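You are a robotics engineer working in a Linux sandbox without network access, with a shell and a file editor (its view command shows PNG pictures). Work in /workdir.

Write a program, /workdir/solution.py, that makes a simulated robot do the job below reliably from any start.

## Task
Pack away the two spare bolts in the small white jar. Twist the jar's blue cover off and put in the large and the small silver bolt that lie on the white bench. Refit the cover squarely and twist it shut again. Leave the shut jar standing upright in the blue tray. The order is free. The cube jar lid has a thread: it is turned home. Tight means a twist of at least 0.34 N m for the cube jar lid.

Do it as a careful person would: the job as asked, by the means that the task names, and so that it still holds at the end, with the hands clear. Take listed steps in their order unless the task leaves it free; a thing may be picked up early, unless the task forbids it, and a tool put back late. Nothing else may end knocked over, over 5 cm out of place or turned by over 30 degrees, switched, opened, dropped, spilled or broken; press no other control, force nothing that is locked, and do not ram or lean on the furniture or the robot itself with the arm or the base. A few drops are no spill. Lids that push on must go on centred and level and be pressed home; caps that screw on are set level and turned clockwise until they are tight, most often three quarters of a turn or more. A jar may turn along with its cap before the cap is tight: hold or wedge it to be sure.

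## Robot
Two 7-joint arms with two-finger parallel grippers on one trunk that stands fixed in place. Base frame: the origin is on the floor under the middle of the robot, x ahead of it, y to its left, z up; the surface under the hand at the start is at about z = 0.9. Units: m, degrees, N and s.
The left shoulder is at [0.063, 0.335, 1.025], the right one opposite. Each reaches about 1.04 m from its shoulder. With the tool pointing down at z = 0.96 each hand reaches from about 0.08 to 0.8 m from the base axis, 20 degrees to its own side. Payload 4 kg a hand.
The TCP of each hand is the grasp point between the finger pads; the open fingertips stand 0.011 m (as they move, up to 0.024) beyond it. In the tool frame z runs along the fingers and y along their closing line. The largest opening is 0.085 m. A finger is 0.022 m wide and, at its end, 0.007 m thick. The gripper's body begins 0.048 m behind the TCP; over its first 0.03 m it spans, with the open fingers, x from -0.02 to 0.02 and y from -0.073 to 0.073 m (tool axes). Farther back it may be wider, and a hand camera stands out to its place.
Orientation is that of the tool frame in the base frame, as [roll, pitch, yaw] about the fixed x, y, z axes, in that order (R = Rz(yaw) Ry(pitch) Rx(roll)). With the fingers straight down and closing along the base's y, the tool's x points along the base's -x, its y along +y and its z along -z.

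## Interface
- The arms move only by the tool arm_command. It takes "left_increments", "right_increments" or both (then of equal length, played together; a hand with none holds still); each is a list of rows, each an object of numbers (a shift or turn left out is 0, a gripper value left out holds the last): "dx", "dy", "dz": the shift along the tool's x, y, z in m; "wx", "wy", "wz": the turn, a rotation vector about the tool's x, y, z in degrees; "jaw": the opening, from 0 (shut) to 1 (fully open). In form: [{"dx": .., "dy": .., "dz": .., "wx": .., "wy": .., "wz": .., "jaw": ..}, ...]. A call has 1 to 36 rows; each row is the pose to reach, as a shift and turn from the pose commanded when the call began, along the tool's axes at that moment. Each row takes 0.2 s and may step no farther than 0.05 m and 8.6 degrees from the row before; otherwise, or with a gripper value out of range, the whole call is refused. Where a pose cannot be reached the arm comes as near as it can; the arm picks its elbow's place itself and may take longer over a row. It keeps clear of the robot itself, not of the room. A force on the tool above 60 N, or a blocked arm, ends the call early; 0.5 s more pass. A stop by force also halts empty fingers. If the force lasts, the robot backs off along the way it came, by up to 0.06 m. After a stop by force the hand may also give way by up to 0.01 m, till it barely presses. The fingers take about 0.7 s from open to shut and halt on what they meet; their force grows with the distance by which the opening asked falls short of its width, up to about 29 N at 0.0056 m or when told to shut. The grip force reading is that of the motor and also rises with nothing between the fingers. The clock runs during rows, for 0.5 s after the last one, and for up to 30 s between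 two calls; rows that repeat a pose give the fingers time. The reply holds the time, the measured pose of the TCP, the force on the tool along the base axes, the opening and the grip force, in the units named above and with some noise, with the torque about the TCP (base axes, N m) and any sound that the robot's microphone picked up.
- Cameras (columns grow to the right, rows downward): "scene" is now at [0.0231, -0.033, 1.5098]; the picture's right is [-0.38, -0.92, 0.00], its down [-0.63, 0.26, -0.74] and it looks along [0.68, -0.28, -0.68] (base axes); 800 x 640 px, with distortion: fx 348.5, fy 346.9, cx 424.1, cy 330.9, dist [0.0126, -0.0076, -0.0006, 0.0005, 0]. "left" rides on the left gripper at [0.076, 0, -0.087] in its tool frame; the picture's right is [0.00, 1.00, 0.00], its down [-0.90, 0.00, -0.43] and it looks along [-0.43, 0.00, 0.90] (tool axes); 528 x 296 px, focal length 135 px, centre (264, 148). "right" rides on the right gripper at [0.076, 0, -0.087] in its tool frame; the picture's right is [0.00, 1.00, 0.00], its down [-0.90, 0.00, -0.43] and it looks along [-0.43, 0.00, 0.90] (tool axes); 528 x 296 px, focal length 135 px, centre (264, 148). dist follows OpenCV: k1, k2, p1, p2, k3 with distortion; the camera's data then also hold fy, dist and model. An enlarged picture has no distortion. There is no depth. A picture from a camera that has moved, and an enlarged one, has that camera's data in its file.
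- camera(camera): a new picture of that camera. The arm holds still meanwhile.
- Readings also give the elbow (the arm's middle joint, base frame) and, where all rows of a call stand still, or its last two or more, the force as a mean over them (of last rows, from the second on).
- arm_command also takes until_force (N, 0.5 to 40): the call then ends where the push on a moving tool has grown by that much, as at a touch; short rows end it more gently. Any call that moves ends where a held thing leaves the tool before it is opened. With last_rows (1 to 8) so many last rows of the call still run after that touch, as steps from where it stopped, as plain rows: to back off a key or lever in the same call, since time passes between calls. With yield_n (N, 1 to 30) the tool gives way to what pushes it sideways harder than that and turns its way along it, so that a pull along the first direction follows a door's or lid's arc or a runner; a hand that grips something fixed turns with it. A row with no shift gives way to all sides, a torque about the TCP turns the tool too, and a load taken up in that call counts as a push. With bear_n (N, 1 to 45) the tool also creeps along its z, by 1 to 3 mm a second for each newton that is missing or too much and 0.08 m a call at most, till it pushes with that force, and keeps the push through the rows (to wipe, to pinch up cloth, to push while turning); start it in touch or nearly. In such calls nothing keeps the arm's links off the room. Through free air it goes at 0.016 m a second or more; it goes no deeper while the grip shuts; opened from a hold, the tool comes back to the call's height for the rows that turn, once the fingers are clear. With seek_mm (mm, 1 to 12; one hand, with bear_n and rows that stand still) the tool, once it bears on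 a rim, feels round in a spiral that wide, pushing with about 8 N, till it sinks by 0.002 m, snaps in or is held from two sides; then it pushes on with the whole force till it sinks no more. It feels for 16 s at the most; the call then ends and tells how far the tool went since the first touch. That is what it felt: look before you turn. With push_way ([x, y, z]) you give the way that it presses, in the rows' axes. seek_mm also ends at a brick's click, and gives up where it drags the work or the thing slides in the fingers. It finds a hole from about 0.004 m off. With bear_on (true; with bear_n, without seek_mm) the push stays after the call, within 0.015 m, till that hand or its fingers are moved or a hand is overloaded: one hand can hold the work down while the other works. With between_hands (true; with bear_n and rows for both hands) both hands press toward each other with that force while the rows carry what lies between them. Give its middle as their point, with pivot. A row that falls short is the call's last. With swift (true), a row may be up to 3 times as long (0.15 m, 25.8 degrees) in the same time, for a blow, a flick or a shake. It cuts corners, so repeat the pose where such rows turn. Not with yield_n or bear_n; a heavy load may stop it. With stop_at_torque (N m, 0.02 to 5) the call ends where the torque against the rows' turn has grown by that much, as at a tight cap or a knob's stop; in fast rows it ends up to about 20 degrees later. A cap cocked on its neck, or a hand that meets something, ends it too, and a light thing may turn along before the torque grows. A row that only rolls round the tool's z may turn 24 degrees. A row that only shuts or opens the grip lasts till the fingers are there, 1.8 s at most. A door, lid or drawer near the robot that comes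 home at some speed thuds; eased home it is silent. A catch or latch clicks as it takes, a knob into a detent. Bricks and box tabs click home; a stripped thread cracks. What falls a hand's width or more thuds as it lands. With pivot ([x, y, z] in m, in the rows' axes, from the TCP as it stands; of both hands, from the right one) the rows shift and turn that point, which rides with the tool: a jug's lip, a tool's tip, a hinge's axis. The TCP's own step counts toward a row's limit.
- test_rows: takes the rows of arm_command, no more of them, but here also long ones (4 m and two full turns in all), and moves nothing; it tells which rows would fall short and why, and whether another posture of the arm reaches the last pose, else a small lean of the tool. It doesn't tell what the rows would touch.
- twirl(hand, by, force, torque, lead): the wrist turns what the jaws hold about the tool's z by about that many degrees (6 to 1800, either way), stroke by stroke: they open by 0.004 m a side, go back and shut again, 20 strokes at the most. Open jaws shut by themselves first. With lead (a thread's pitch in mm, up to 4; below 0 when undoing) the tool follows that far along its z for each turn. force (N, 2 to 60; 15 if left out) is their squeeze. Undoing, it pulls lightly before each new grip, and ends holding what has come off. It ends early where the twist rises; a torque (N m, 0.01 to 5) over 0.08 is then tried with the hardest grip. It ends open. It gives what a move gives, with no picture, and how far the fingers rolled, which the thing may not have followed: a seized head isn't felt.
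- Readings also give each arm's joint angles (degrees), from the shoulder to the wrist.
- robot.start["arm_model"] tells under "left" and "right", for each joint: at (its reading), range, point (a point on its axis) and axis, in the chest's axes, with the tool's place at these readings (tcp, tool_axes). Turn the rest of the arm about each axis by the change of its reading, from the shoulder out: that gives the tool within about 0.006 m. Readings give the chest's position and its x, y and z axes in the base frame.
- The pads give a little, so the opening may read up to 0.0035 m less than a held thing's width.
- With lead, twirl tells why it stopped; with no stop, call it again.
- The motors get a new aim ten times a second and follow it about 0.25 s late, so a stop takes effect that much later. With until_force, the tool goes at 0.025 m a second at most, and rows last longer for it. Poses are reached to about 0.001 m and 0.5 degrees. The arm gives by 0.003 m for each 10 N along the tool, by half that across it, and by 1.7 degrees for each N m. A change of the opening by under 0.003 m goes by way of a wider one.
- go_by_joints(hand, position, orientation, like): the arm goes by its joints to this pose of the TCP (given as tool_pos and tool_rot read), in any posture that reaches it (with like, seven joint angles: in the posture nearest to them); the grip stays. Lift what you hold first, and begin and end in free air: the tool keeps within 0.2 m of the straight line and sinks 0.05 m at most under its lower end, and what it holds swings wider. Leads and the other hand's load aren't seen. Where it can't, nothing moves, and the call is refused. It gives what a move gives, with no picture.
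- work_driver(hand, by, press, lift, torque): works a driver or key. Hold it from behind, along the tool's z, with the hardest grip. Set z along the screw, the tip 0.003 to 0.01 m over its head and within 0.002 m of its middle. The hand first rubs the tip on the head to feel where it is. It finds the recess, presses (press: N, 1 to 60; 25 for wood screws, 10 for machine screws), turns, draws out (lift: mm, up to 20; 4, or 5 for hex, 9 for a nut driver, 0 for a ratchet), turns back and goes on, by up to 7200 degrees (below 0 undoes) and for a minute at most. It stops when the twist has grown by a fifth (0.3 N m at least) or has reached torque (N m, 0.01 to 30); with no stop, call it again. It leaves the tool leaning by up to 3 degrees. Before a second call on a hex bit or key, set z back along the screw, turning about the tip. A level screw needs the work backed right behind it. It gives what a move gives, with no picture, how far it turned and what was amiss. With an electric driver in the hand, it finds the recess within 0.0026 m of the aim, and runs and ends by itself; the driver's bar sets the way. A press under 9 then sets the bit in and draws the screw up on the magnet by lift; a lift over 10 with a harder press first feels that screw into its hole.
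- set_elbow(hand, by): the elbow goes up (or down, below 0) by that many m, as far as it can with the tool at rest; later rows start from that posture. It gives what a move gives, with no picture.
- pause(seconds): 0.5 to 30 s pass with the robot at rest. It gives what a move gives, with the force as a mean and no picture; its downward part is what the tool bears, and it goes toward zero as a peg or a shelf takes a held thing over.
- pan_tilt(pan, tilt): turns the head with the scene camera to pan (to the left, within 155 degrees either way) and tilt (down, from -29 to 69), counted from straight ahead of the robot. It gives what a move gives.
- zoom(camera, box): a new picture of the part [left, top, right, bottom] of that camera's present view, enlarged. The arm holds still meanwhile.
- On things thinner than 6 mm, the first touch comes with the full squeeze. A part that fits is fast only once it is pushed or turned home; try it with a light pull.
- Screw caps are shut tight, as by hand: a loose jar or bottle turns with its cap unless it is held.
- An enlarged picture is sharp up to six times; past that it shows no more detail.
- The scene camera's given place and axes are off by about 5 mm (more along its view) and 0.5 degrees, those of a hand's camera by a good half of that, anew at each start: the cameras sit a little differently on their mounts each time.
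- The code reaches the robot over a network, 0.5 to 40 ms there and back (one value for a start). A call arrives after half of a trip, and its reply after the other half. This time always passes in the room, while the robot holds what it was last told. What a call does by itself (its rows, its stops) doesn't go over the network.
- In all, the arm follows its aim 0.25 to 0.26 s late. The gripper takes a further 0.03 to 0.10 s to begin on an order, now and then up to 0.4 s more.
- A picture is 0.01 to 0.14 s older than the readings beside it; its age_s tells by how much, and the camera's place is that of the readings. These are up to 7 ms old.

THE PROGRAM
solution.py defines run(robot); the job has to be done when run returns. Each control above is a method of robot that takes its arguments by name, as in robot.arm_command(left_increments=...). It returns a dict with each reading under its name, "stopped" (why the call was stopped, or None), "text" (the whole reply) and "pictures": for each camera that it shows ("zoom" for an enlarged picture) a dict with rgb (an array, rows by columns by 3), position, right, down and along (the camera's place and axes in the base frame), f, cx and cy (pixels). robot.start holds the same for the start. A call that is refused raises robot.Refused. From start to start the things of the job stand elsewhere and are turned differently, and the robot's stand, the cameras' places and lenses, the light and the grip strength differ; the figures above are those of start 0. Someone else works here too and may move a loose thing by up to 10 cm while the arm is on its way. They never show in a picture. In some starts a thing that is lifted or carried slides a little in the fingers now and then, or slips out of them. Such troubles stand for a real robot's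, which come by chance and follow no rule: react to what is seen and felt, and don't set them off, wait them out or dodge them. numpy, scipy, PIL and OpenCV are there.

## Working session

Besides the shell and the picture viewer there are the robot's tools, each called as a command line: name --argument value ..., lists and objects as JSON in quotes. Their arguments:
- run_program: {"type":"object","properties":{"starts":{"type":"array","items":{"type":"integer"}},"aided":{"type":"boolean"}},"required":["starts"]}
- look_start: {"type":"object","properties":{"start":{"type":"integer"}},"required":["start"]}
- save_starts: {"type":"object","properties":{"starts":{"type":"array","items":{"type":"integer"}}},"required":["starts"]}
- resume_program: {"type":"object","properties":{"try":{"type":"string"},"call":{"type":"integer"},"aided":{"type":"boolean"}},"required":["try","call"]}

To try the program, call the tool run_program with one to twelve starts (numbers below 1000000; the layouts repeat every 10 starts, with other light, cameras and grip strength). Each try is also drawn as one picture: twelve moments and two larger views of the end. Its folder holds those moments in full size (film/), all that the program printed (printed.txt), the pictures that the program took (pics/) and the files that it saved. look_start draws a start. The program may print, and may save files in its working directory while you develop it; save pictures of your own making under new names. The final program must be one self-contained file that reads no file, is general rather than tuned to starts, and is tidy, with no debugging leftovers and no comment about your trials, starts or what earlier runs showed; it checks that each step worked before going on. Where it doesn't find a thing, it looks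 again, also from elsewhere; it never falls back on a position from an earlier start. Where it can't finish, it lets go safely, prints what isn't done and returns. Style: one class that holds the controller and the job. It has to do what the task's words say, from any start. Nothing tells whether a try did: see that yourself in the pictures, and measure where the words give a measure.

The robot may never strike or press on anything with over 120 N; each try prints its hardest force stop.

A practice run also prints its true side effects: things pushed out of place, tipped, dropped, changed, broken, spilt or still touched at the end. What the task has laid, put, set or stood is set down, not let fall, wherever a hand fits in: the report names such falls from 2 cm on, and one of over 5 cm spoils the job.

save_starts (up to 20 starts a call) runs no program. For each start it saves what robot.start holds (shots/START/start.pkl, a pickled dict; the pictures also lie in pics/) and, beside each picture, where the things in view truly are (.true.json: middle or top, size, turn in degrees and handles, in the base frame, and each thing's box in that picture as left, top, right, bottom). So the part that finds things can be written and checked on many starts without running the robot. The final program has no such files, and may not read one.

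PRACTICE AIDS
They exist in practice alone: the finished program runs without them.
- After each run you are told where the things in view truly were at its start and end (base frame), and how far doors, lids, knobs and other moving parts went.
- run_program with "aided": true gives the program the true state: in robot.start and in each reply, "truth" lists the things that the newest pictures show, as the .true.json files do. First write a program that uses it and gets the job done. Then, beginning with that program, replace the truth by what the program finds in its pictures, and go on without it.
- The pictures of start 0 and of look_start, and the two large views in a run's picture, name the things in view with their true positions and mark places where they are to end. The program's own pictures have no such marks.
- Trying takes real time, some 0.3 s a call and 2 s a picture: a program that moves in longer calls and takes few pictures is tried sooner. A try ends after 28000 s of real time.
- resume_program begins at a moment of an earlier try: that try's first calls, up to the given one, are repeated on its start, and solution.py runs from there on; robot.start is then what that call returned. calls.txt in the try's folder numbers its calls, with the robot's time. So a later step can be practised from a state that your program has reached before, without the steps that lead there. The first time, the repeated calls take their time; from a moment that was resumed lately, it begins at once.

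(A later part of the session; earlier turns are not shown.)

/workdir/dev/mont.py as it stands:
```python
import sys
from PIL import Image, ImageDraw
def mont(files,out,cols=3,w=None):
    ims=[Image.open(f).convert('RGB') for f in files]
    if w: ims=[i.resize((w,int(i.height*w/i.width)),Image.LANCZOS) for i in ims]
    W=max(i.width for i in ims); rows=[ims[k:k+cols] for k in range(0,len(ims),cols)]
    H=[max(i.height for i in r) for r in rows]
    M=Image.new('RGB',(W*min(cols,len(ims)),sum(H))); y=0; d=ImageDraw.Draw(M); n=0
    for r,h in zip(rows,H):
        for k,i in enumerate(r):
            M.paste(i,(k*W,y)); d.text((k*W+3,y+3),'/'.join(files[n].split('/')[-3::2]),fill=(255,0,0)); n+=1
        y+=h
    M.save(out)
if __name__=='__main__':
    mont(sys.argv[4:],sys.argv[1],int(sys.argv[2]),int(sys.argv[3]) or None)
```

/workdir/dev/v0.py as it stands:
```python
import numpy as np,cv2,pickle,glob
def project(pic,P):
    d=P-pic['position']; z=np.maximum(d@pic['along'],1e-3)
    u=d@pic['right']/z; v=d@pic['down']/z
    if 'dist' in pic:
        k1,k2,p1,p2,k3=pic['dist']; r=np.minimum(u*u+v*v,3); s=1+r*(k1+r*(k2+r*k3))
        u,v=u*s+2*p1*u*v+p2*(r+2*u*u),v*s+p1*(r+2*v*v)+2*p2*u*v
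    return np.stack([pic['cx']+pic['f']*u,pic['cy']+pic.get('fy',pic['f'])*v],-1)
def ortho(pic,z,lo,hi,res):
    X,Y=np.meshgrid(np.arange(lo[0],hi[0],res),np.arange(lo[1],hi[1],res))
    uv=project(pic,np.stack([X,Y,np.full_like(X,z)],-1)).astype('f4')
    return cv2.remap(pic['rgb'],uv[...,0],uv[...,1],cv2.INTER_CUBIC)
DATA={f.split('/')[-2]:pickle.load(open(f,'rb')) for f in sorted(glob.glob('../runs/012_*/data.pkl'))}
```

```bash
cd /workdir/dev; python3 - <<'E'
from v0 import *
ims=[]
for k,d in DATA.items():
    ims.append(d[0]['pic']['rgb'])
    print(k,[(e['tag'],e['cam']) for e in d][4:])
rows=[np.hstack([cv2.resize(i,(640,512),interpolation=cv2.INTER_AREA) for i in ims[j:j+3]]) for j in (0,3)]
cv2.imwrite('/tmp/a.png',np.vstack(rows)[...,::-1])
print({k:(v if k!='rgb' else v.shape) for k,v in d[0]['pic'].items()})
print({k:(v if k!='rgb' else v.shape) for k,v in d[1]['pic'].items()})
print({k:(v if k!='rgb' else v.shape) for k,v in d[4]['pic'].items()})
for n,t in d[-1]['truth'].items(): print(n,{a:b for a,b in t.items() if a not in('box','name')})
E
```

```text
012_start10 [('small bolt', 'right'), ('wide', 'right'), ('blue tray', 'right'), ('lid', 'left'), ('lid', 'left'), ('wide', 'left'), ('overjar', 'left'), ('large bolt', 'left'), ('wide', 'left'), ('small bolt', 'left'), ('wide', 'left')]
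012_start11 [('small bolt', 'right'), ('wide', 'right'), ('blue tray', 'right'), ('lid', 'left'), ('lid', 'left'), ('wide', 'left'), ('overjar', 'left'), ('large bolt', 'left'), ('wide', 'left'), ('small bolt', 'left'), ('wide', 'left')]
012_start12 [('small bolt', 'right'), ('wide', 'right'), ('blue tray', 'right'), ('lid', 'left'), ('lid', 'left'), ('wide', 'left'), ('overjar', 'left'), ('large bolt', 'left'), ('wide', 'left'), ('small bolt', 'left'), ('wide', 'left')]
012_start13 [('small bolt', 'right'), ('wide', 'right'), ('blue tray', 'right'), ('lid', 'left'), ('lid', 'left'), ('wide', 'left'), ('overjar', 'left'), ('large bolt', 'left'), ('wide', 'left'), ('small bolt', 'left'), ('wide', 'left')]
012_start15 [('large bolt', 'right'), ('wide', 'right'), ('small bolt', 'right'), ('wide', 'right'), ('blue tray', 'right'), ('lid', 'left'), ('lid', 'left'), ('wide', 'left'), ('overjar', 'left'), ('large bolt', 'left'), ('wide', 'left'), ('small bolt', 'left'), ('wide', 'left')]
012_start16 [('small bolt', 'right'), ('wide', 'right'), ('blue tray', 'right'), ('lid', 'left'), ('lid', 'left'), ('wide', 'left'), ('overjar', 'left'), ('large bolt', 'left'), ('wide', 'left')]
012_start17 [('large bolt', 'right'), ('wide', 'right'), ('blue tray', 'right'), ('lid', 'left'), ('lid', 'left'), ('wide', 'left'), ('overjar', 'left'), ('large bolt', 'left'), ('wide', 'left'), ('small bolt', 'left'), ('wide', 'left')]
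012_start18 [('small bolt', 'right'), ('wide', 'right'), ('blue tray', 'right'), ('lid', 'left'), ('lid', 'left'), ('wide', 'left'), ('overjar', 'left'), ('large bolt', 'left'), ('wide', 'left'), ('small bolt', 'left'), ('wide', 'left')]
012_start19 [('small bolt', 'right'), ('wide', 'right'), ('blue tray', 'right'), ('lid', 'left'), ('lid', 'left'), ('wide', 'left'), ('overjar', 'left'), ('large bolt', 'left'), ('wide', 'left'), ('small bolt', 'left'), ('wide', 'left')]
012_start4 [('small bolt', 'right'), ('wide', 'right'), ('blue tray', 'right'), ('lid', 'left'), ('lid', 'left'), ('wide', 'left'), ('overjar', 'left'), ('large bolt', 'left'), ('wide', 'left'), ('blue tray', 'left')]
{'position': array([ 2.1200e-02, -1.0000e-04,  1.4964e+00]), 'right': array([-0.0015, -1.    ,  0.    ]), 'down': array([-0.7885,  0.0012, -0.615 ]), 'along': array([ 0.615 , -0.001 , -0.7885]), 'f': 357.8, 'cx': 424.1, 'cy': 330.9, 'fy': 356.2, 'dist': array([ 0.0126, -0.0076, -0.0006,  0.0005,  0.    ]), 'model': 'radial', 'age_s': 0.094, 'rgb': (640, 800, 3)}
{'position': array([ 2.1200e-02, -2.0000e-04,  1.4964e+00]), 'right': array([-0.0016, -1.    ,  0.    ]), 'down': array([-0.7885,  0.0012, -0.615 ]), 'along': array([ 0.615 , -0.0009, -0.7885]), 'f': 1056.5, 'cx': 820.9, 'cy': 313.5, 'age_s': 0.097, 'rgb': (640, 800, 3)}
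{'position': array([ 0.721 , -0.1561,  1.1146]), 'right': array([-1.012e-01, -9.949e-01,  3.000e-04]), 'down': array([-0.8977,  0.0914,  0.4312]), 'along': array([-0.429 ,  0.0435, -0.9023]), 'f': 622.9, 'cx': 259.4, 'cy': 203.5, 'age_s': 0.128, 'rgb': (296, 528, 3)}
cube jar {'centre': [0.57, 0.05, 0.938], 'size': [0.062, 0.06, 0.075], 'yaw': -90.0, 'tilt': 0, 'foot_top_z': [0.9, 0.975]}
large bolt {'centre': [0.671, 0.213, 0.907], 'size': [0.031, 0.015, 0.014], 'yaw': 68.0, 'tilt': 0, 'foot_top_z': [0.9, 0.914]}
small bolt {'centre': [0.642, -0.15, 0.905], 'size': [0.025, 0.011, 0.01], 'yaw': -65.0, 'tilt': 0, 'foot_top_z': [0.9, 0.91]}
blue tray {'centre': [0.539, -0.1, 0.916], 'size': [0.095, 0.095, 0.032], 'yaw': -77.0, 'tilt': 0, 'foot_top_z': [0.9, 0.932]}
yellow cube {'centre': [0.858, -0.175, 0.915], 'size': [0.025, 0.025, 0.025], 'yaw': -98.0, 'tilt': 0, 'foot_top_z': [0.902, 0.927]}
red cube {'centre': [0.8, -0.175, 0.915], 'size': [0.025, 0.025, 0.025], 'yaw': -89.0, 'tilt': 0, 'foot_top_z': [0.902, 0.927]}
green cube {'centre': [0.858, -0.222, 0.915], 'size': [0.025, 0.025, 0.025], 'yaw': -85.0, 'tilt': 0, 'foot_top_z': [0.902, 0.927]}
usb stick {'centre': [0.776, -0.035, 0.904], 'size': [0.018, 0.008, 0.054], 'yaw': -70.0, 'tilt': 90, 'foot_top_z': [0.9, 0.908]}
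cube jar lid {'centre': [0.57, 0.05, 0.971], 'size': [0.069, 0.069, 0.014], 'yaw': -90.0, 'tilt': 0, 'foot_top_z': [0.964, 0.978]}
blue cube {'centre': [0.858, -0.128, 0.915], 'size': [0.025, 0.025, 0.025], 'yaw': -87.0, 'tilt': 0, 'foot_top_z': [0.902, 0.927]}
spares tray {'centre': [0.86, -0.175, 0.912], 'size': [0.15, 0.19, 0.024], 'yaw': -90.0, 'tilt': 0, 'foot_top_z': [0.9, 0.924]}
fibreboard offcut {'centre': [0.873, 0.011, 0.903], 'size': [0.05, 0.03, 0.006], 'yaw': -70.0, 'tilt': 0, 'foot_top_z': [0.9, 0.906]}
hex key {'centre': [0.82, 0.23, 0.902], 'size': [0.095, 0.036, 0.005], 'yaw': -110.0, 'tilt': 0, 'foot_top_z': [0.9, 0.905], 'handles': [[0.809, 0.244, 0.902]]}
marker pen {'centre': [0.75, 0.34, 0.909], 'size': [0.135, 0.02, 0.018], 'yaw': -78.0, 'tilt': 0, 'foot_top_z': [0.9, 0.918]}
green tray {'centre': [1.015, 0.115, 0.916], 'size': [0.095, 0.095, 0.032], 'yaw': -93.0, 'tilt': 0, 'foot_top_z': [0.9, 0.932]}
yellow tray {'centre': [1.015, 0.345, 0.916], 'size': [0.095, 0.095, 0.032], 'yaw': -92.0, 'tilt': 0, 'foot_top_z': [0.9, 0.932]}
red tray {'centre': [1.015, 0.0, 0.916], 'size': [0.095, 0.095, 0.032], 'yaw': -88.0, 'tilt': 0, 'foot_top_z': [0.9, 0.932]}
```

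View /tmp/a.png

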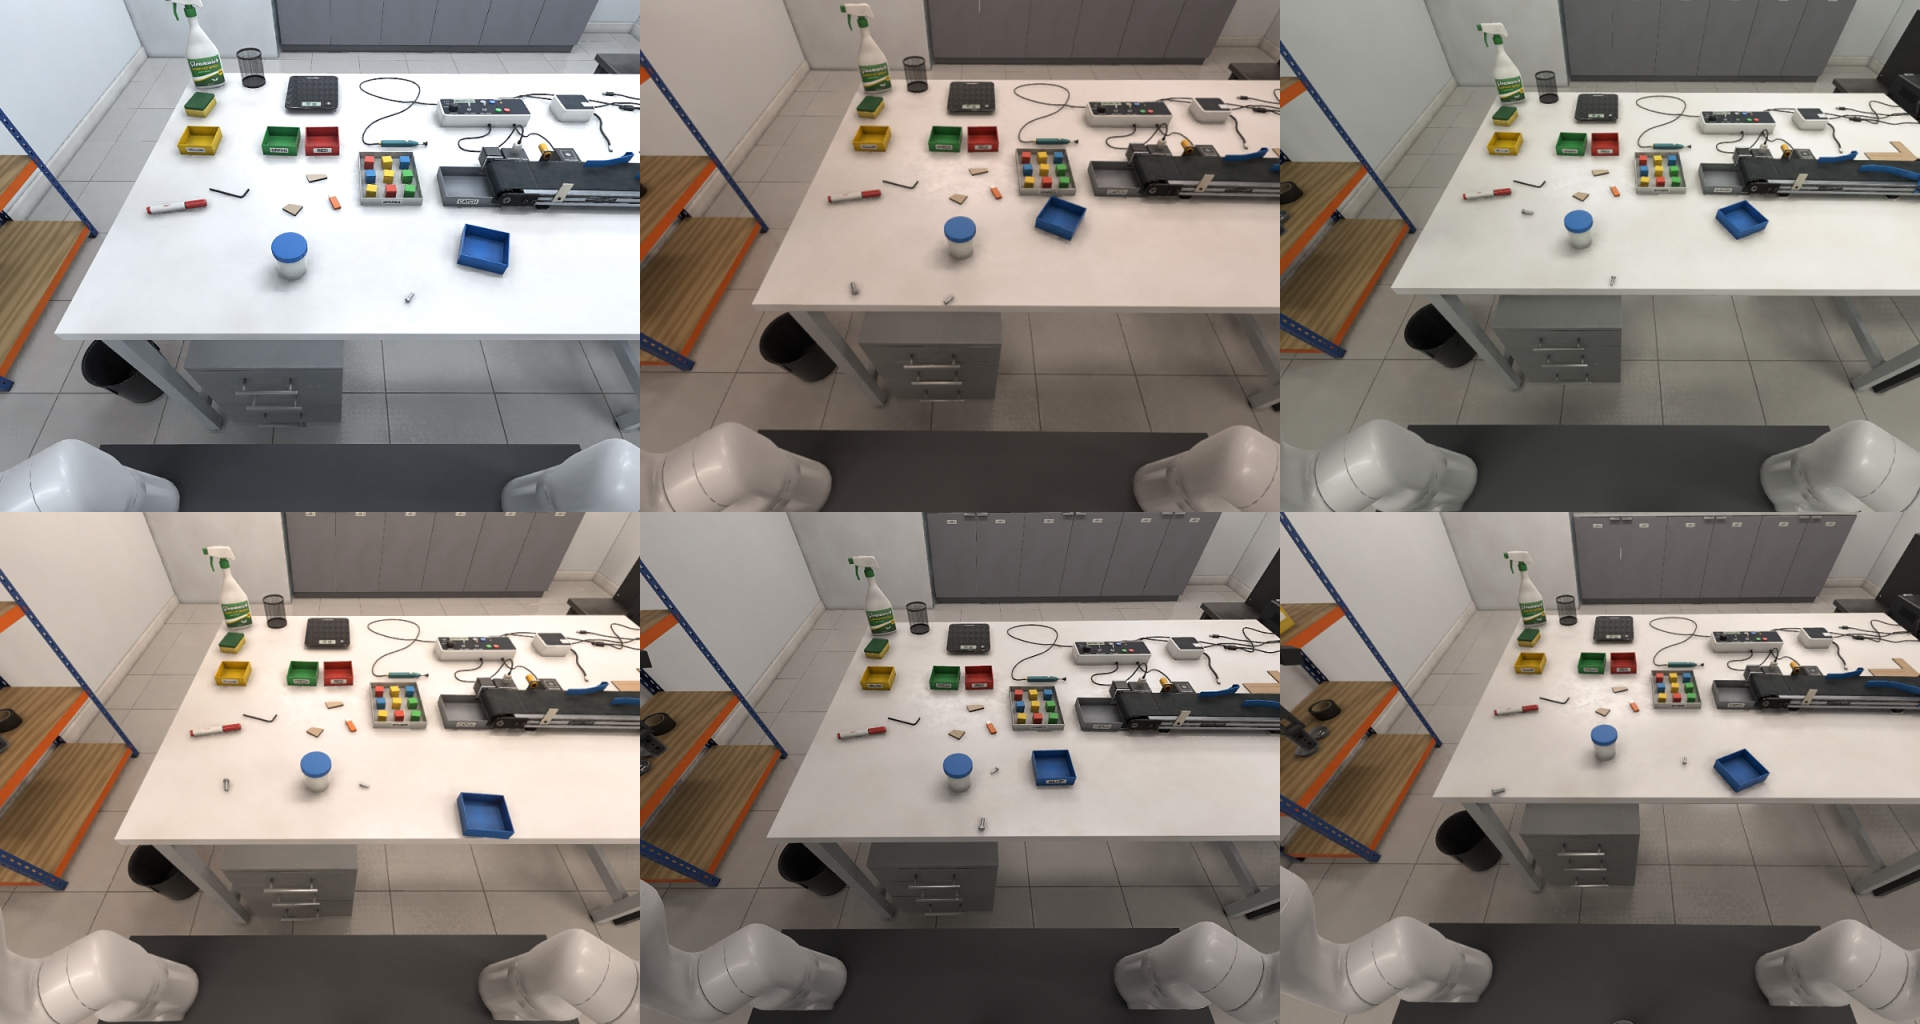

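```bash
cd /workdir/dev; python3 - <<'E'
from v0 import *
ims=[]
for k,d in list(DATA.items())[:5]:
    row=[]
    for tag in ('lid','blue tray','wide','large bolt'):
        e=[e for e in d if e['tag']==tag]
        row.append(e[0]['pic']['rgb'] if e else np.zeros((296,528,3),'u1'))
    ims.append(np.hstack(row))
cv2.imwrite('/tmp/a.png',np.vstack(ims)[...,::-1])
E
```

```text
(no output)
```

View /tmp/a.png

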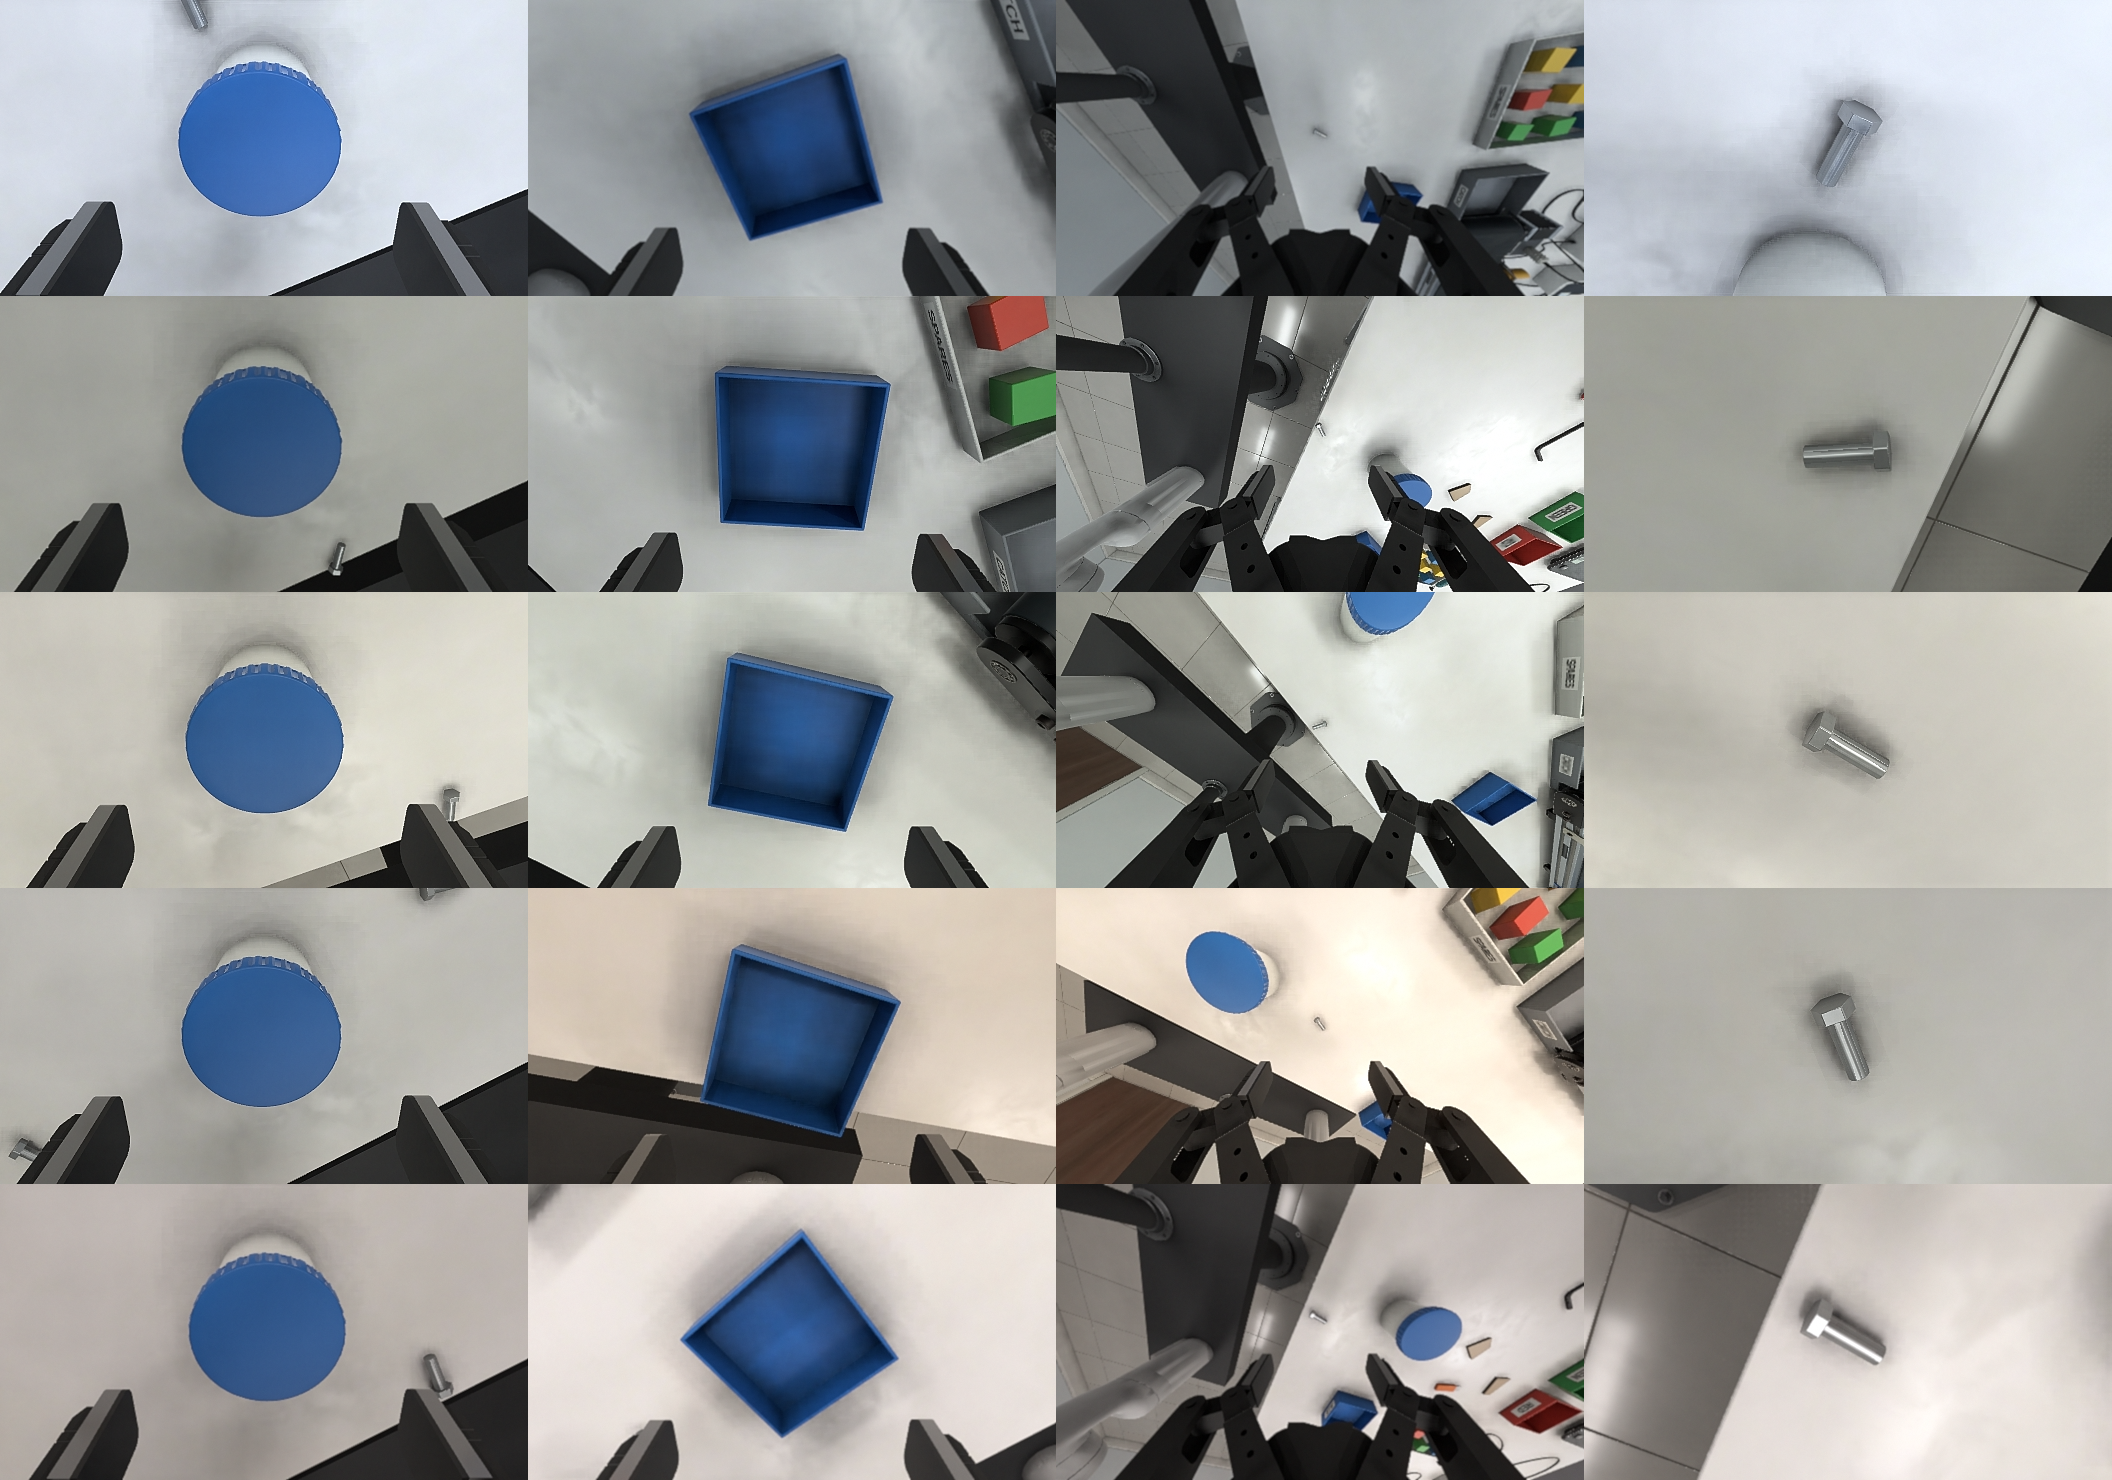

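```bash
cd /workdir/dev; ls ../runs/011_start3/pics/*.png | tr '\n' ' ' | sed 's#../runs/011_start3/pics/##g'; python3 mont.py /tmp/a.png 3 528 $(ls ../runs/011_start3/pics/*zoom*.png | tail -15)
```

```text
085_right.png 086_zoom.png 090_right.png 091_zoom.png 093_right.png 094_zoom.png 098_right.png 099_zoom.png 102_right.png 104_right.png 105_right.png 106_zoom.png 108_right.png 109_zoom.png 112_right.png 114_right.png 115_zoom.png 117_right.png 120_right.png 121_zoom.png 125_left.png 126_zoom.png 128_left.png 129_zoom.png 132_left.png 133_zoom.png 137_left.png 139_left.png 140_left.png 141_zoom.png 143_left.png 144_zoom.png 147_left.png 149_left.png 150_zoom.png 152_left.png 155_left.png 156_zoom.png 160_scene.png 161_zoom.png 
```

View /tmp/a.png

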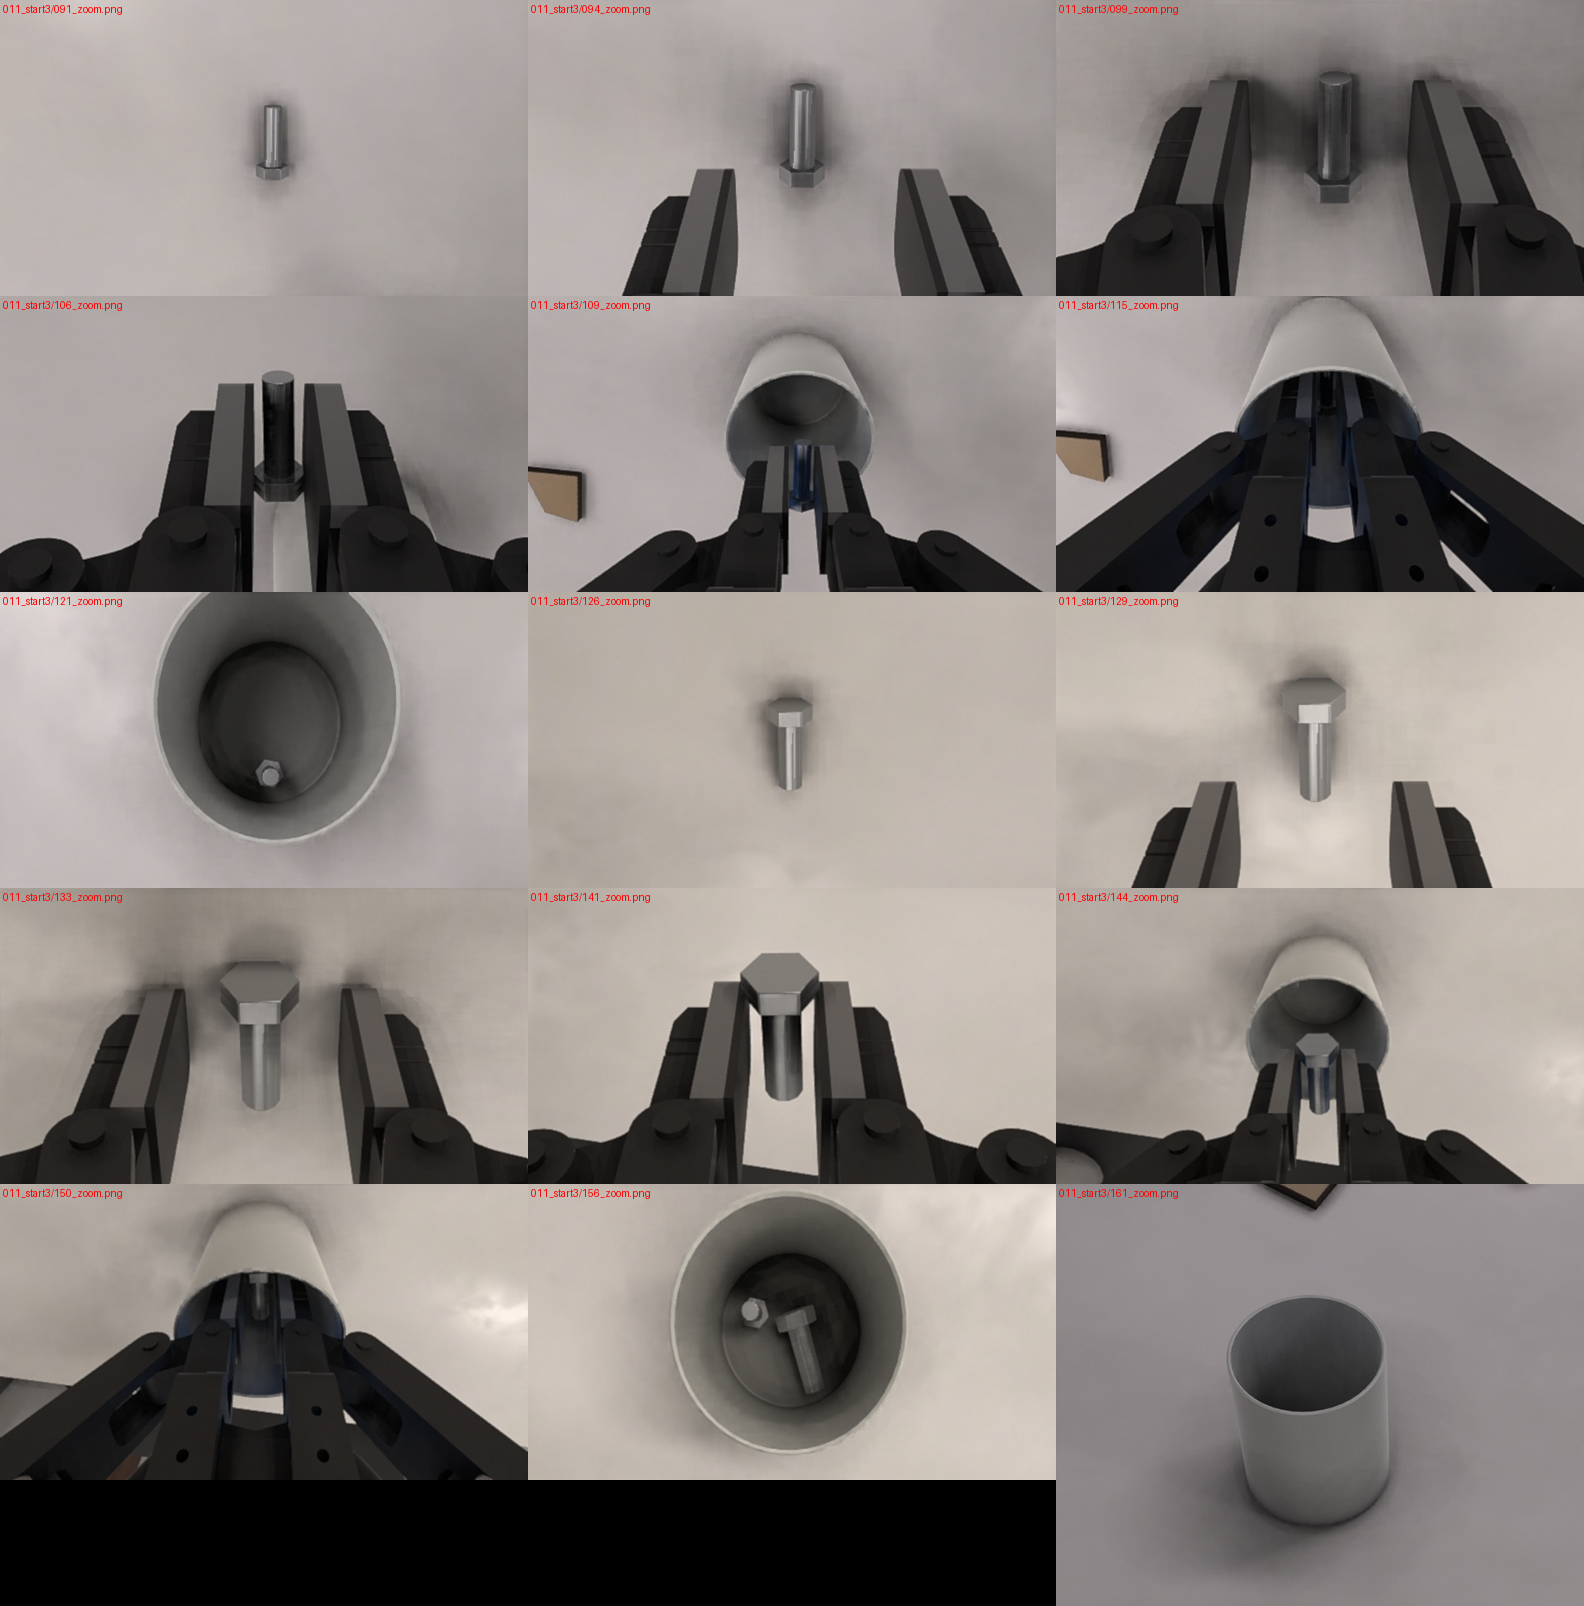

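```bash
cd /workdir/dev; cat > v1.py <<'E'
import numpy as np, cv2, time
from scipy.optimize import least_squares
from scipy.spatial import cKDTree
from v0 import project, DATA
np.set_printoptions(precision=2,suppress=True,linewidth=170)
def ring(r,z,n=48):
    a=np.arange(n)*2*np.pi/n
    return np.c_[r*np.cos(a),r*np.sin(a),np.full(n,z)]
LID=np.vstack([ring(0.0343,0),ring(0.0343,-0.014)])
TRAY=np.array([[x,y,z] for x in(-.0475,.0475) for y in (-.0475,.0475) for z in (0,-0.032)])
def blue(rgb):
    r,g,b=cv2.split(cv2.GaussianBlur(rgb,(0,0),0.7).astype('f4'))
    return ((b-r>0.22*(b+r)+10)&(b>1.15*g)).astype('u1')
def ground(pic,u,v,z):
    d=pic['along']+pic['right']*(u-pic['cx'])/pic['f']+pic['down']*(v-pic['cy'])/pic.get('fy',pic['f'])
    return pic['position']+d*(z-pic['position'][2])/min(d[2],-1e-3)
def hull(pic,model,pose):
    c,s=np.cos(pose[3]),np.sin(pose[3])
    uv=project(pic,model@np.array([[c,s,0],[-s,c,0],[0,0,1]])+pose[:3])
    return uv[cv2.convexHull(uv.astype('f4'),returnPoints=False)[:,0]]
def outside(poly,pts):
    side=np.roll(poly,-1,0)-poly
    n=np.c_[side[:,1],-side[:,0]]/np.maximum(np.linalg.norm(side,axis=1),1e-9)[:,None]
    return (pts@n.T-(poly*n).sum(1)).max(1)
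def fit(pic,mask,edge,model,pose,free):
    pose=np.array(pose,float); mm=0.001*pic['f']/((pose[:3]-pic['position'])@pic['along'])
    for gate in (14,6,2.5):
        g=max(gate*mm,2.5)
        pts=edge[np.abs(outside(hull(pic,model,pose),edge))<g]
        if len(pts)<20: return pose,0,0
        pts=pts[::1+len(pts)//200]
        def res(v):
            pose[free]=v
            return outside(hull(pic,model,pose),pts)+0.5
        pose[free]=least_squares(res,pose[free],loss='cauchy',f_scale=g/4,x_scale=np.array([.001,.001,.001,.03])[free],max_nfev=15).x
    poly=hull(pic,model,pose)
    line=np.zeros_like(mask); cv2.polylines(line,[np.round(poly).astype('i4')],True,1)
    area=np.zeros_like(mask); cv2.fillConvexPoly(area,np.round(poly).astype('i4'),1)
    on=np.argwhere(line)[:,::-1]
    d=cKDTree(edge).query(on)[0]
    return pose,(d<max(1.5,0.9*mm)).sum()/max(len(on),0.85*cv2.arcLength(poly.astype('f4'),True)),mask[area>0].mean()
def find(pic,model,z,free,radius):
    mask=blue(pic['rgb'])
    cs=cv2.findContours(mask,cv2.RETR_LIST,cv2.CHAIN_APPROX_NONE)[0]
    cs=[c for c in cs if len(c)>30]
    if not cs: return []
    edge=np.vstack(cs)[:,0].astype(float)
    solid=np.zeros_like(mask); cv2.drawContours(solid,cv2.findContours(mask,cv2.RETR_EXTERNAL,cv2.CHAIN_APPROX_NONE)[0],-1,1,-1)
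    depth=cv2.distanceTransform(solid,cv2.DIST_L2,5)
    out=[]
    for _ in range(8):
        _,r,_,(u,v)=cv2.minMaxLoc(depth)
        if r<5: break
        cv2.circle(depth,(u,v),int(1.3*r),0,-1)
        P=ground(pic,u,v,z+model[:,2].mean())
        if not 0.55<r*((P-pic['position'])@pic['along'])/pic['f']/radius<1.6: continue
        for yaw in ((0,.52,1.05) if 3 in free else (0,)):
            out.append(fit(pic,mask,edge,model,[P[0],P[1],z,yaw],free))
    return sorted(out,key=lambda o:-o[1])
if __name__=='__main__':
  for k,d in DATA.items():
    T=d[-1]['truth']; L=np.r_[T['cube jar lid']['centre'][:2],0.978]; Y=np.r_[T['blue tray']['centre'][:2],0.932]
    t=time.time()
    pic=d[0]['pic']
    o=find(pic,LID,0.978,[0,1],0.0345); o2=find(pic,LID,0.914,[0,1],0.0345); o3=find(pic,TRAY,0.932,[0,1,3],0.0475);o4=find(pic,LID,0.978,[0,1,2],0.0345)
    print(k,'scene lid',(o[0][0][:3]-L)*1e3,np.array([a[1] for a in o]),'low',np.array([a[1] for a in o2]),'z',(o4[0][0][2]-.978)*1e3//1,'tray',(o3[0][0][:3]-Y)*1e3,round((np.degrees(o3[0][0][3])-T['blue tray']['yaw']+45)%90-45),np.array([a[1] for a in o3]),round(time.time()-t,1))
    for h in ('left','right'):
        es=[e for e in d if e['tag']=='lid' and e['cam']==h]
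        if es:
            os=[find(e['pic'],LID,0.978,[0,1,2],0.0345)[0] for e in es]
            errs=[e['pose'][1].T@(L-o[0][:3])*1e3 for e,o in zip(es,os)]
            A=(es[0]['pose'][1]-es[1]['pose'][1])[:2,:2]; e=np.linalg.solve(A,(os[1][0]-os[0][0])[:2])
            print('    ',h,errs,np.array([o[1:] for o in os]).ravel(),'cal',e*1e3,'-> err',(os[0][0][:2]+es[0]['pose'][1][:2,:2]@e-L[:2])*1e3)
        for e in d:
            if e['tag']=='blue tray' and e['cam']==h:
                o=find(e['pic'],TRAY,0.932,[0,1,3],0.0475)[0]; print('       tray',h,e['pose'][1].T@(Y-o[0][:3])*1e3,np.array(o[1:]))
E
python3 v1.py
```

```text
012_start10 scene lid [ 6.27 -1.58  0.  ] [1.   0.34] low [0.55 0.14] z -7.0 tray [ 6.18 -2.13  0.  ] 0 [0.77 0.77 0.77 0.16 0.15 0.  ] 0.9
     left [array([-2.52,  1.54,  3.09]), array([-3.61,  2.25,  2.74])] [1.   0.98 1.   0.98] cal [-2.71  2.44] -> err [-0.61 -0.69]
       tray right [3.04 0.24 0.01] [0.51 0.9 ]
012_start11 scene lid [14.19 -7.28  0.  ] [0.45 0.38] low [1.   0.43] z -48.0 tray [11.78 -8.01  0.  ] 5 [0.49 0.49 0.49 0.   0.   0.  ] 0.8
     left [array([-0.17,  0.89,  1.43]), array([1.06, 1.64, 1.46])] [0.98 0.98 0.87 0.97] cal [0.82 0.65] -> err [ 0.96 -0.32]
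       tray right [ 2.45 -1.66  0.  ] [0.72 0.95]
012_start12 scene lid [-1.29 -0.05  0.  ] [0.6  0.37] low [1. 0.] z -36.0 tray [-6.73  1.13  0.  ] 8 [0.52 0.52 0.5  0.   0.   0.  ] 0.5
     left [array([1.17, 1.41, 0.67]), array([2.45, 1.19, 0.62])] [0.96 0.97 0.85 0.97] cal [1.7  0.67] -> err [0.8  0.46]
       tray right [ 3.92  0.86 -0.01] [0.49 0.92]
012_start13 scene lid [3.75 3.4  0.  ] [0.47 0.32] low [1.   0.35] z -46.0 tray [3.67 6.75 0.  ] 0 [0.48 0.48 0.31 0.   0.   0.  ] 0.7
     left [array([2.2 , 1.44, 1.36]), array([1.26, 1.18, 1.31])] [1.   0.98 0.91 0.97] cal [1.6  1.78] -> err [-0.69  0.07]
       tray right [4.98 0.9  0.  ] [0.69 0.97]
012_start15 scene lid [-0.25 -0.85  0.  ] [0.51 0.38] low [1.   0.34] z -50.0 tray [-3.78  4.07  0.  ] -10 [0.32 0.32 0.26 0.   0.   0.  ] 0.9
     left [array([ 2.68, -0.88, -3.42]), array([ 2.19, -1.16, -3.58])] [0.95 0.98 0.86 0.97] cal [ 2.29 -0.77] -> err [-0.39  0.15]
       tray right [1.37 0.17 0.  ] [0.48 0.94]
012_start16 scene lid [  4.33 -10.41   0.  ] [0.44 0.36] low [1. 0.] z -64.0 tray [ 5.44 -7.42  0.  ] 2 [0.5  0.47 0.4  0.   0.   0.  ] 0.7
     left [array([-0.48,  4.55,  5.46]), array([0.47, 3.38, 5.06])] [0.97 0.98 0.83 0.97] cal [-0.59  3.49] -> err [0.42 0.97]
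       tray right [1.61 0.73 0.  ] [0.77 0.98]
012_start17 scene lid [-6.58  0.91  0.  ] [0.76 0.42 0.  ] low [1.   0.43 0.  ] z -31.0 tray [-7.09  3.49  0.  ] 5 [0.63 0.63 0.63 0.49 0.49 0.47 0.   0.   0.  ] 1.1
     left [array([-0.29, -5.97, -0.39]), array([-0.43, -5.72, -0.96])] [0.99 0.98 0.89 0.97] cal [-0.23 -5.77] -> err [-0.07 -0.2 ]
       tray right [ 1.61 -0.3   0.  ] [0.5  0.95]
012_start18 scene lid [ 9.43 -3.1   0.  ] [0.94 0.35 0.28] low [0.84 0.42 0.33] z -20.0 tray [ 7.06 -7.15  0.  ] 0 [0.57 0.57 0.57 0.   0.   0.  ] 1.1
     left [array([ 3.61, -0.81, -6.21]), array([ 2.13, -1.29, -5.52])] [0.89 0.97 0.86 0.97] cal [ 2.61 -0.33] -> err [-1.07  0.17]
       tray right [ 7.46 -0.75  0.03] [0.52 0.9 ]
012_start19 scene lid [-6.07  9.67  0.  ] [0.8  0.41] low [0.93 0.42] z -28.0 tray [-7.33 11.4   0.  ] 7 [0.61 0.61 0.61 0.   0.   0.  ] 0.8
     left [array([-0.29, -1.09, -5.92]), array([-0.05, -1.55, -5.82])] [0.96 0.98 0.89 0.97] cal [-0.38 -1.42] -> err [0.05 0.36]
       tray right [8.85 2.58 0.01] [0.5  0.88]
012_start4 scene lid [-4.98  0.69  0.  ] [0.77 0.39] low [0.93 0.49 0.45] z -27.0 tray [0.98 0.2  0.  ] -1 [0.54 0.54 0.35 0.   0.   0.  ] 0.8
     left [array([ 3.75,  4.58, -3.51]), array([ 3.67,  5.03, -4.47])] [0.92 0.97 0.81 0.97] cal [3.94 4.85] -> err [ 0.03 -0.31]
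       tray left [ 4.66  5.95 -0.  ] [0.5  0.94]
       tray right [-0.26  2.87  0.01] [0.48 0.85]
```

```bash
cd /workdir/dev; python3 - <<'E'
import re
s=open('v1.py').read()
s=s.replace("""    return ((b-r>0.22*(b+r)+10)&(b>1.15*g)).astype('u1')""","""    sure=((b-r>0.22*(b+r)+10)&(b>1.15*g)).astype('u1')
    k=np.ones((7,7),'u1'); tint=b-r
    half=(cv2.dilate(tint,k)+cv2.erode(tint,k))/2
    return cv2.erode(sure,np.ones((5,5),'u1'))|(cv2.dilate(sure,np.ones((3,3),'u1'))&(tint>half))""")
open('v1.py','w').write(s)
E
python3 v1.py; python3 - <<'E'
import sys; sys.path.insert(0,'/workdir/dev')
from v1 import *
ims=[]
for k,d in list(DATA.items())[:6]:
    row=[]
    for e in [d[0]]+[e for e in d if e['tag']=='blue tray'][:1]+[e for e in d if e['tag']=='lid'][:1]:
        pic=e['pic']; im=pic['rgb'].copy(); m=blue(im)
        cv2.drawContours(im,cv2.findContours(m,cv2.RETR_LIST,cv2.CHAIN_APPROX_NONE)[0],-1,(255,255,0),1)
        for model,z,free,r,c in ((LID,0.978,[0,1,2],0.0345,(255,0,0)),(TRAY,0.932,[0,1,3],0.0475,(255,0,255))):
            o=find(pic,model,z,free,r)
            if o and o[0][1]>0.3: cv2.polylines(im,[np.round(hull(pic,model,o[0][0])).astype('i4')],True,c,1)
        if e['tag']=='base': im=cv2.resize(im[230:378,330:680],None,fx=2,fy=2,interpolation=cv2.INTER_NEAREST)
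        row.append(im)
    ims.append(np.hstack(row))
cv2.imwrite('/tmp/a.png',np.vstack(ims[:4])[...,::-1])
E
```

```text
012_start10 scene lid [ 6.37 -1.63  0.  ] [0.96 0.33] low [0.5  0.15] z -6.0 tray [ 6.54 -3.59  0.  ] -1 [0.91 0.91 0.91 0.19 0.16 0.  ] 0.8
     left [array([-2.67,  1.51,  3.32]), array([-3.83,  2.3 ,  2.83])] [1.   0.98 1.   0.97] cal [-2.85  2.47] -> err [-0.64 -0.75]
       tray right [ 3.58 -0.16  0.01] [0.5 0.9]
012_start11 scene lid [10.25 -5.81  0.  ] [0.95 0.43] low [0.65 0.  ] z -12.0 tray [11.03 -7.28  0.  ] 1 [0.95 0.95 0.95 0.23 0.   0.  ] 0.6
     left [array([-1.  ,  0.82,  2.9 ]), array([0.6 , 1.7 , 2.29])] [1.   0.98 0.89 0.96] cal [0.23 0.46] -> err [ 1.25 -0.35]
       tray right [ 2.91 -1.72  0.01] [0.73 0.95]
012_start12 scene lid [-3.74 -0.34  0.  ] [0.99 0.41 0.35] low [0.84 0.43 0.  ] z -15.0 tray [-6.31  1.25  0.  ] 1 [0.87 0.87 0.87 0.22 0.21 0.21 0.21 0.   0.  ] 1.1
     left [array([0.35, 1.35, 2.25]), array([1.68, 1.28, 1.82])] [0.99 0.98 0.87 0.96] cal [0.97 0.65] -> err [0.86 0.38]
       tray right [ 4.34  1.16 -0.01] [0.48 0.92]
012_start13 scene lid [0.28 3.54 0.  ] [0.98 0.38] low [0.7  0.25] z -13.0 tray [1.11 4.94 0.  ] 0 [0.65 0.65 0.65 0.26 0.   0.  ] 0.6
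     left [array([1.49, 1.37, 2.57]), array([0.66, 1.2 , 2.28])] [1.   0.98 1.   0.97] cal [0.99 1.7 ] -> err [-0.6   0.02]
       tray right [5.15 1.13 0.  ] [0.71 0.98]
012_start15 scene lid [-3.22 -1.18  0.  ] [0.8  0.36] low [1.   0.31] z -25.0 tray [-3.78  5.31  0.  ] -1 [0.58 0.57 0.57 0.   0.   0.  ] 0.6
     left [array([ 1.77, -0.99, -1.7 ]), array([ 1.52, -1.  , -2.43])] [0.96 0.97 0.89 0.96] cal [ 1.64 -0.87] -> err [-0.18 -0.02]
       tray right [0.6  0.23 0.  ] [0.48 0.95]
012_start16 scene lid [ 1.52 -8.6   0.  ] [0.83 0.38] low [0.89 0.  ] z -25.0 tray [ 1.93 -8.85  0.  ] 1 [0.91 0.91 0.91 0.   0.   0.  ] 0.5
     left [array([-1.26,  4.44,  6.89]), array([0.  , 3.48, 5.98])] [0.98 0.97 0.86 0.96] cal [-1.12  3.32] -> err [0.68 0.89]
       tray right [1.35 0.5  0.  ] [0.94 0.99]
012_start17 scene lid [-6.93  2.25  0.  ] [0.97 0.42] low [0.94 0.42] z -20.0 tray [-5.65  2.56  0.  ] 1 [0.67 0.67 0.67 0.   0.   0.  ] 0.5
     left [array([-0.78, -5.96,  0.5 ]), array([-0.82, -5.6 , -0.33])] [1.   0.98 0.9  0.96] cal [-0.62 -5.76] -> err [ 0.01 -0.26]
       tray right [ 1.5  -0.44  0.  ] [0.57 0.96]
012_start18 scene lid [ 9.34 -3.08  0.  ] [1.   0.38 0.35] low [0.65 0.46 0.  ] z -5.0 tray [ 6.5  -8.54  0.  ] 0 [1.   1.   1.   0.19 0.   0.  ] 0.7
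     left [array([ 2.81, -0.99, -4.25]), array([ 1.52, -1.2 , -4.4 ])] [0.93 0.97 0.88 0.96] cal [ 2.04 -0.46] -> err [-0.92  0.01]
       tray right [ 7.7  -0.41  0.03] [0.51 0.91]
012_start19 scene lid [-7.59  9.72  0.  ] [0.93 0.39] low [0.85 0.  ] z -17.0 tray [-6.17 11.38  0.  ] 2 [0.94 0.94 0.94 0.2  0.   0.  ] 0.6
     left [array([-0.96, -1.09, -4.56]), array([-0.62, -1.53, -4.87])] [0.99 0.98 0.92 0.97] cal [-1.   -1.47] -> err [0.13 0.37]
       tray right [9.2  2.07 0.01] [0.49 0.89]
012_start4 scene lid [-6.15  0.18  0.  ] [0.65 0.31] low [0.96 0.33 0.15] z -34.0 tray [-1.79  2.55  0.  ] -1 [0.58 0.58 0.31 0.   0.   0.  ] 0.7
     left [array([ 2.74,  4.39, -1.48]), array([ 2.64,  5.09, -2.52])] [0.96 0.97 0.82 0.96] cal [3.04 4.79] -> err [ 0.06 -0.49]
       tray left [ 4.24  6.19 -0.  ] [0.66 0.95]
       tray right [ 0.31 -3.14 -0.01] [0.48 0.86]
```

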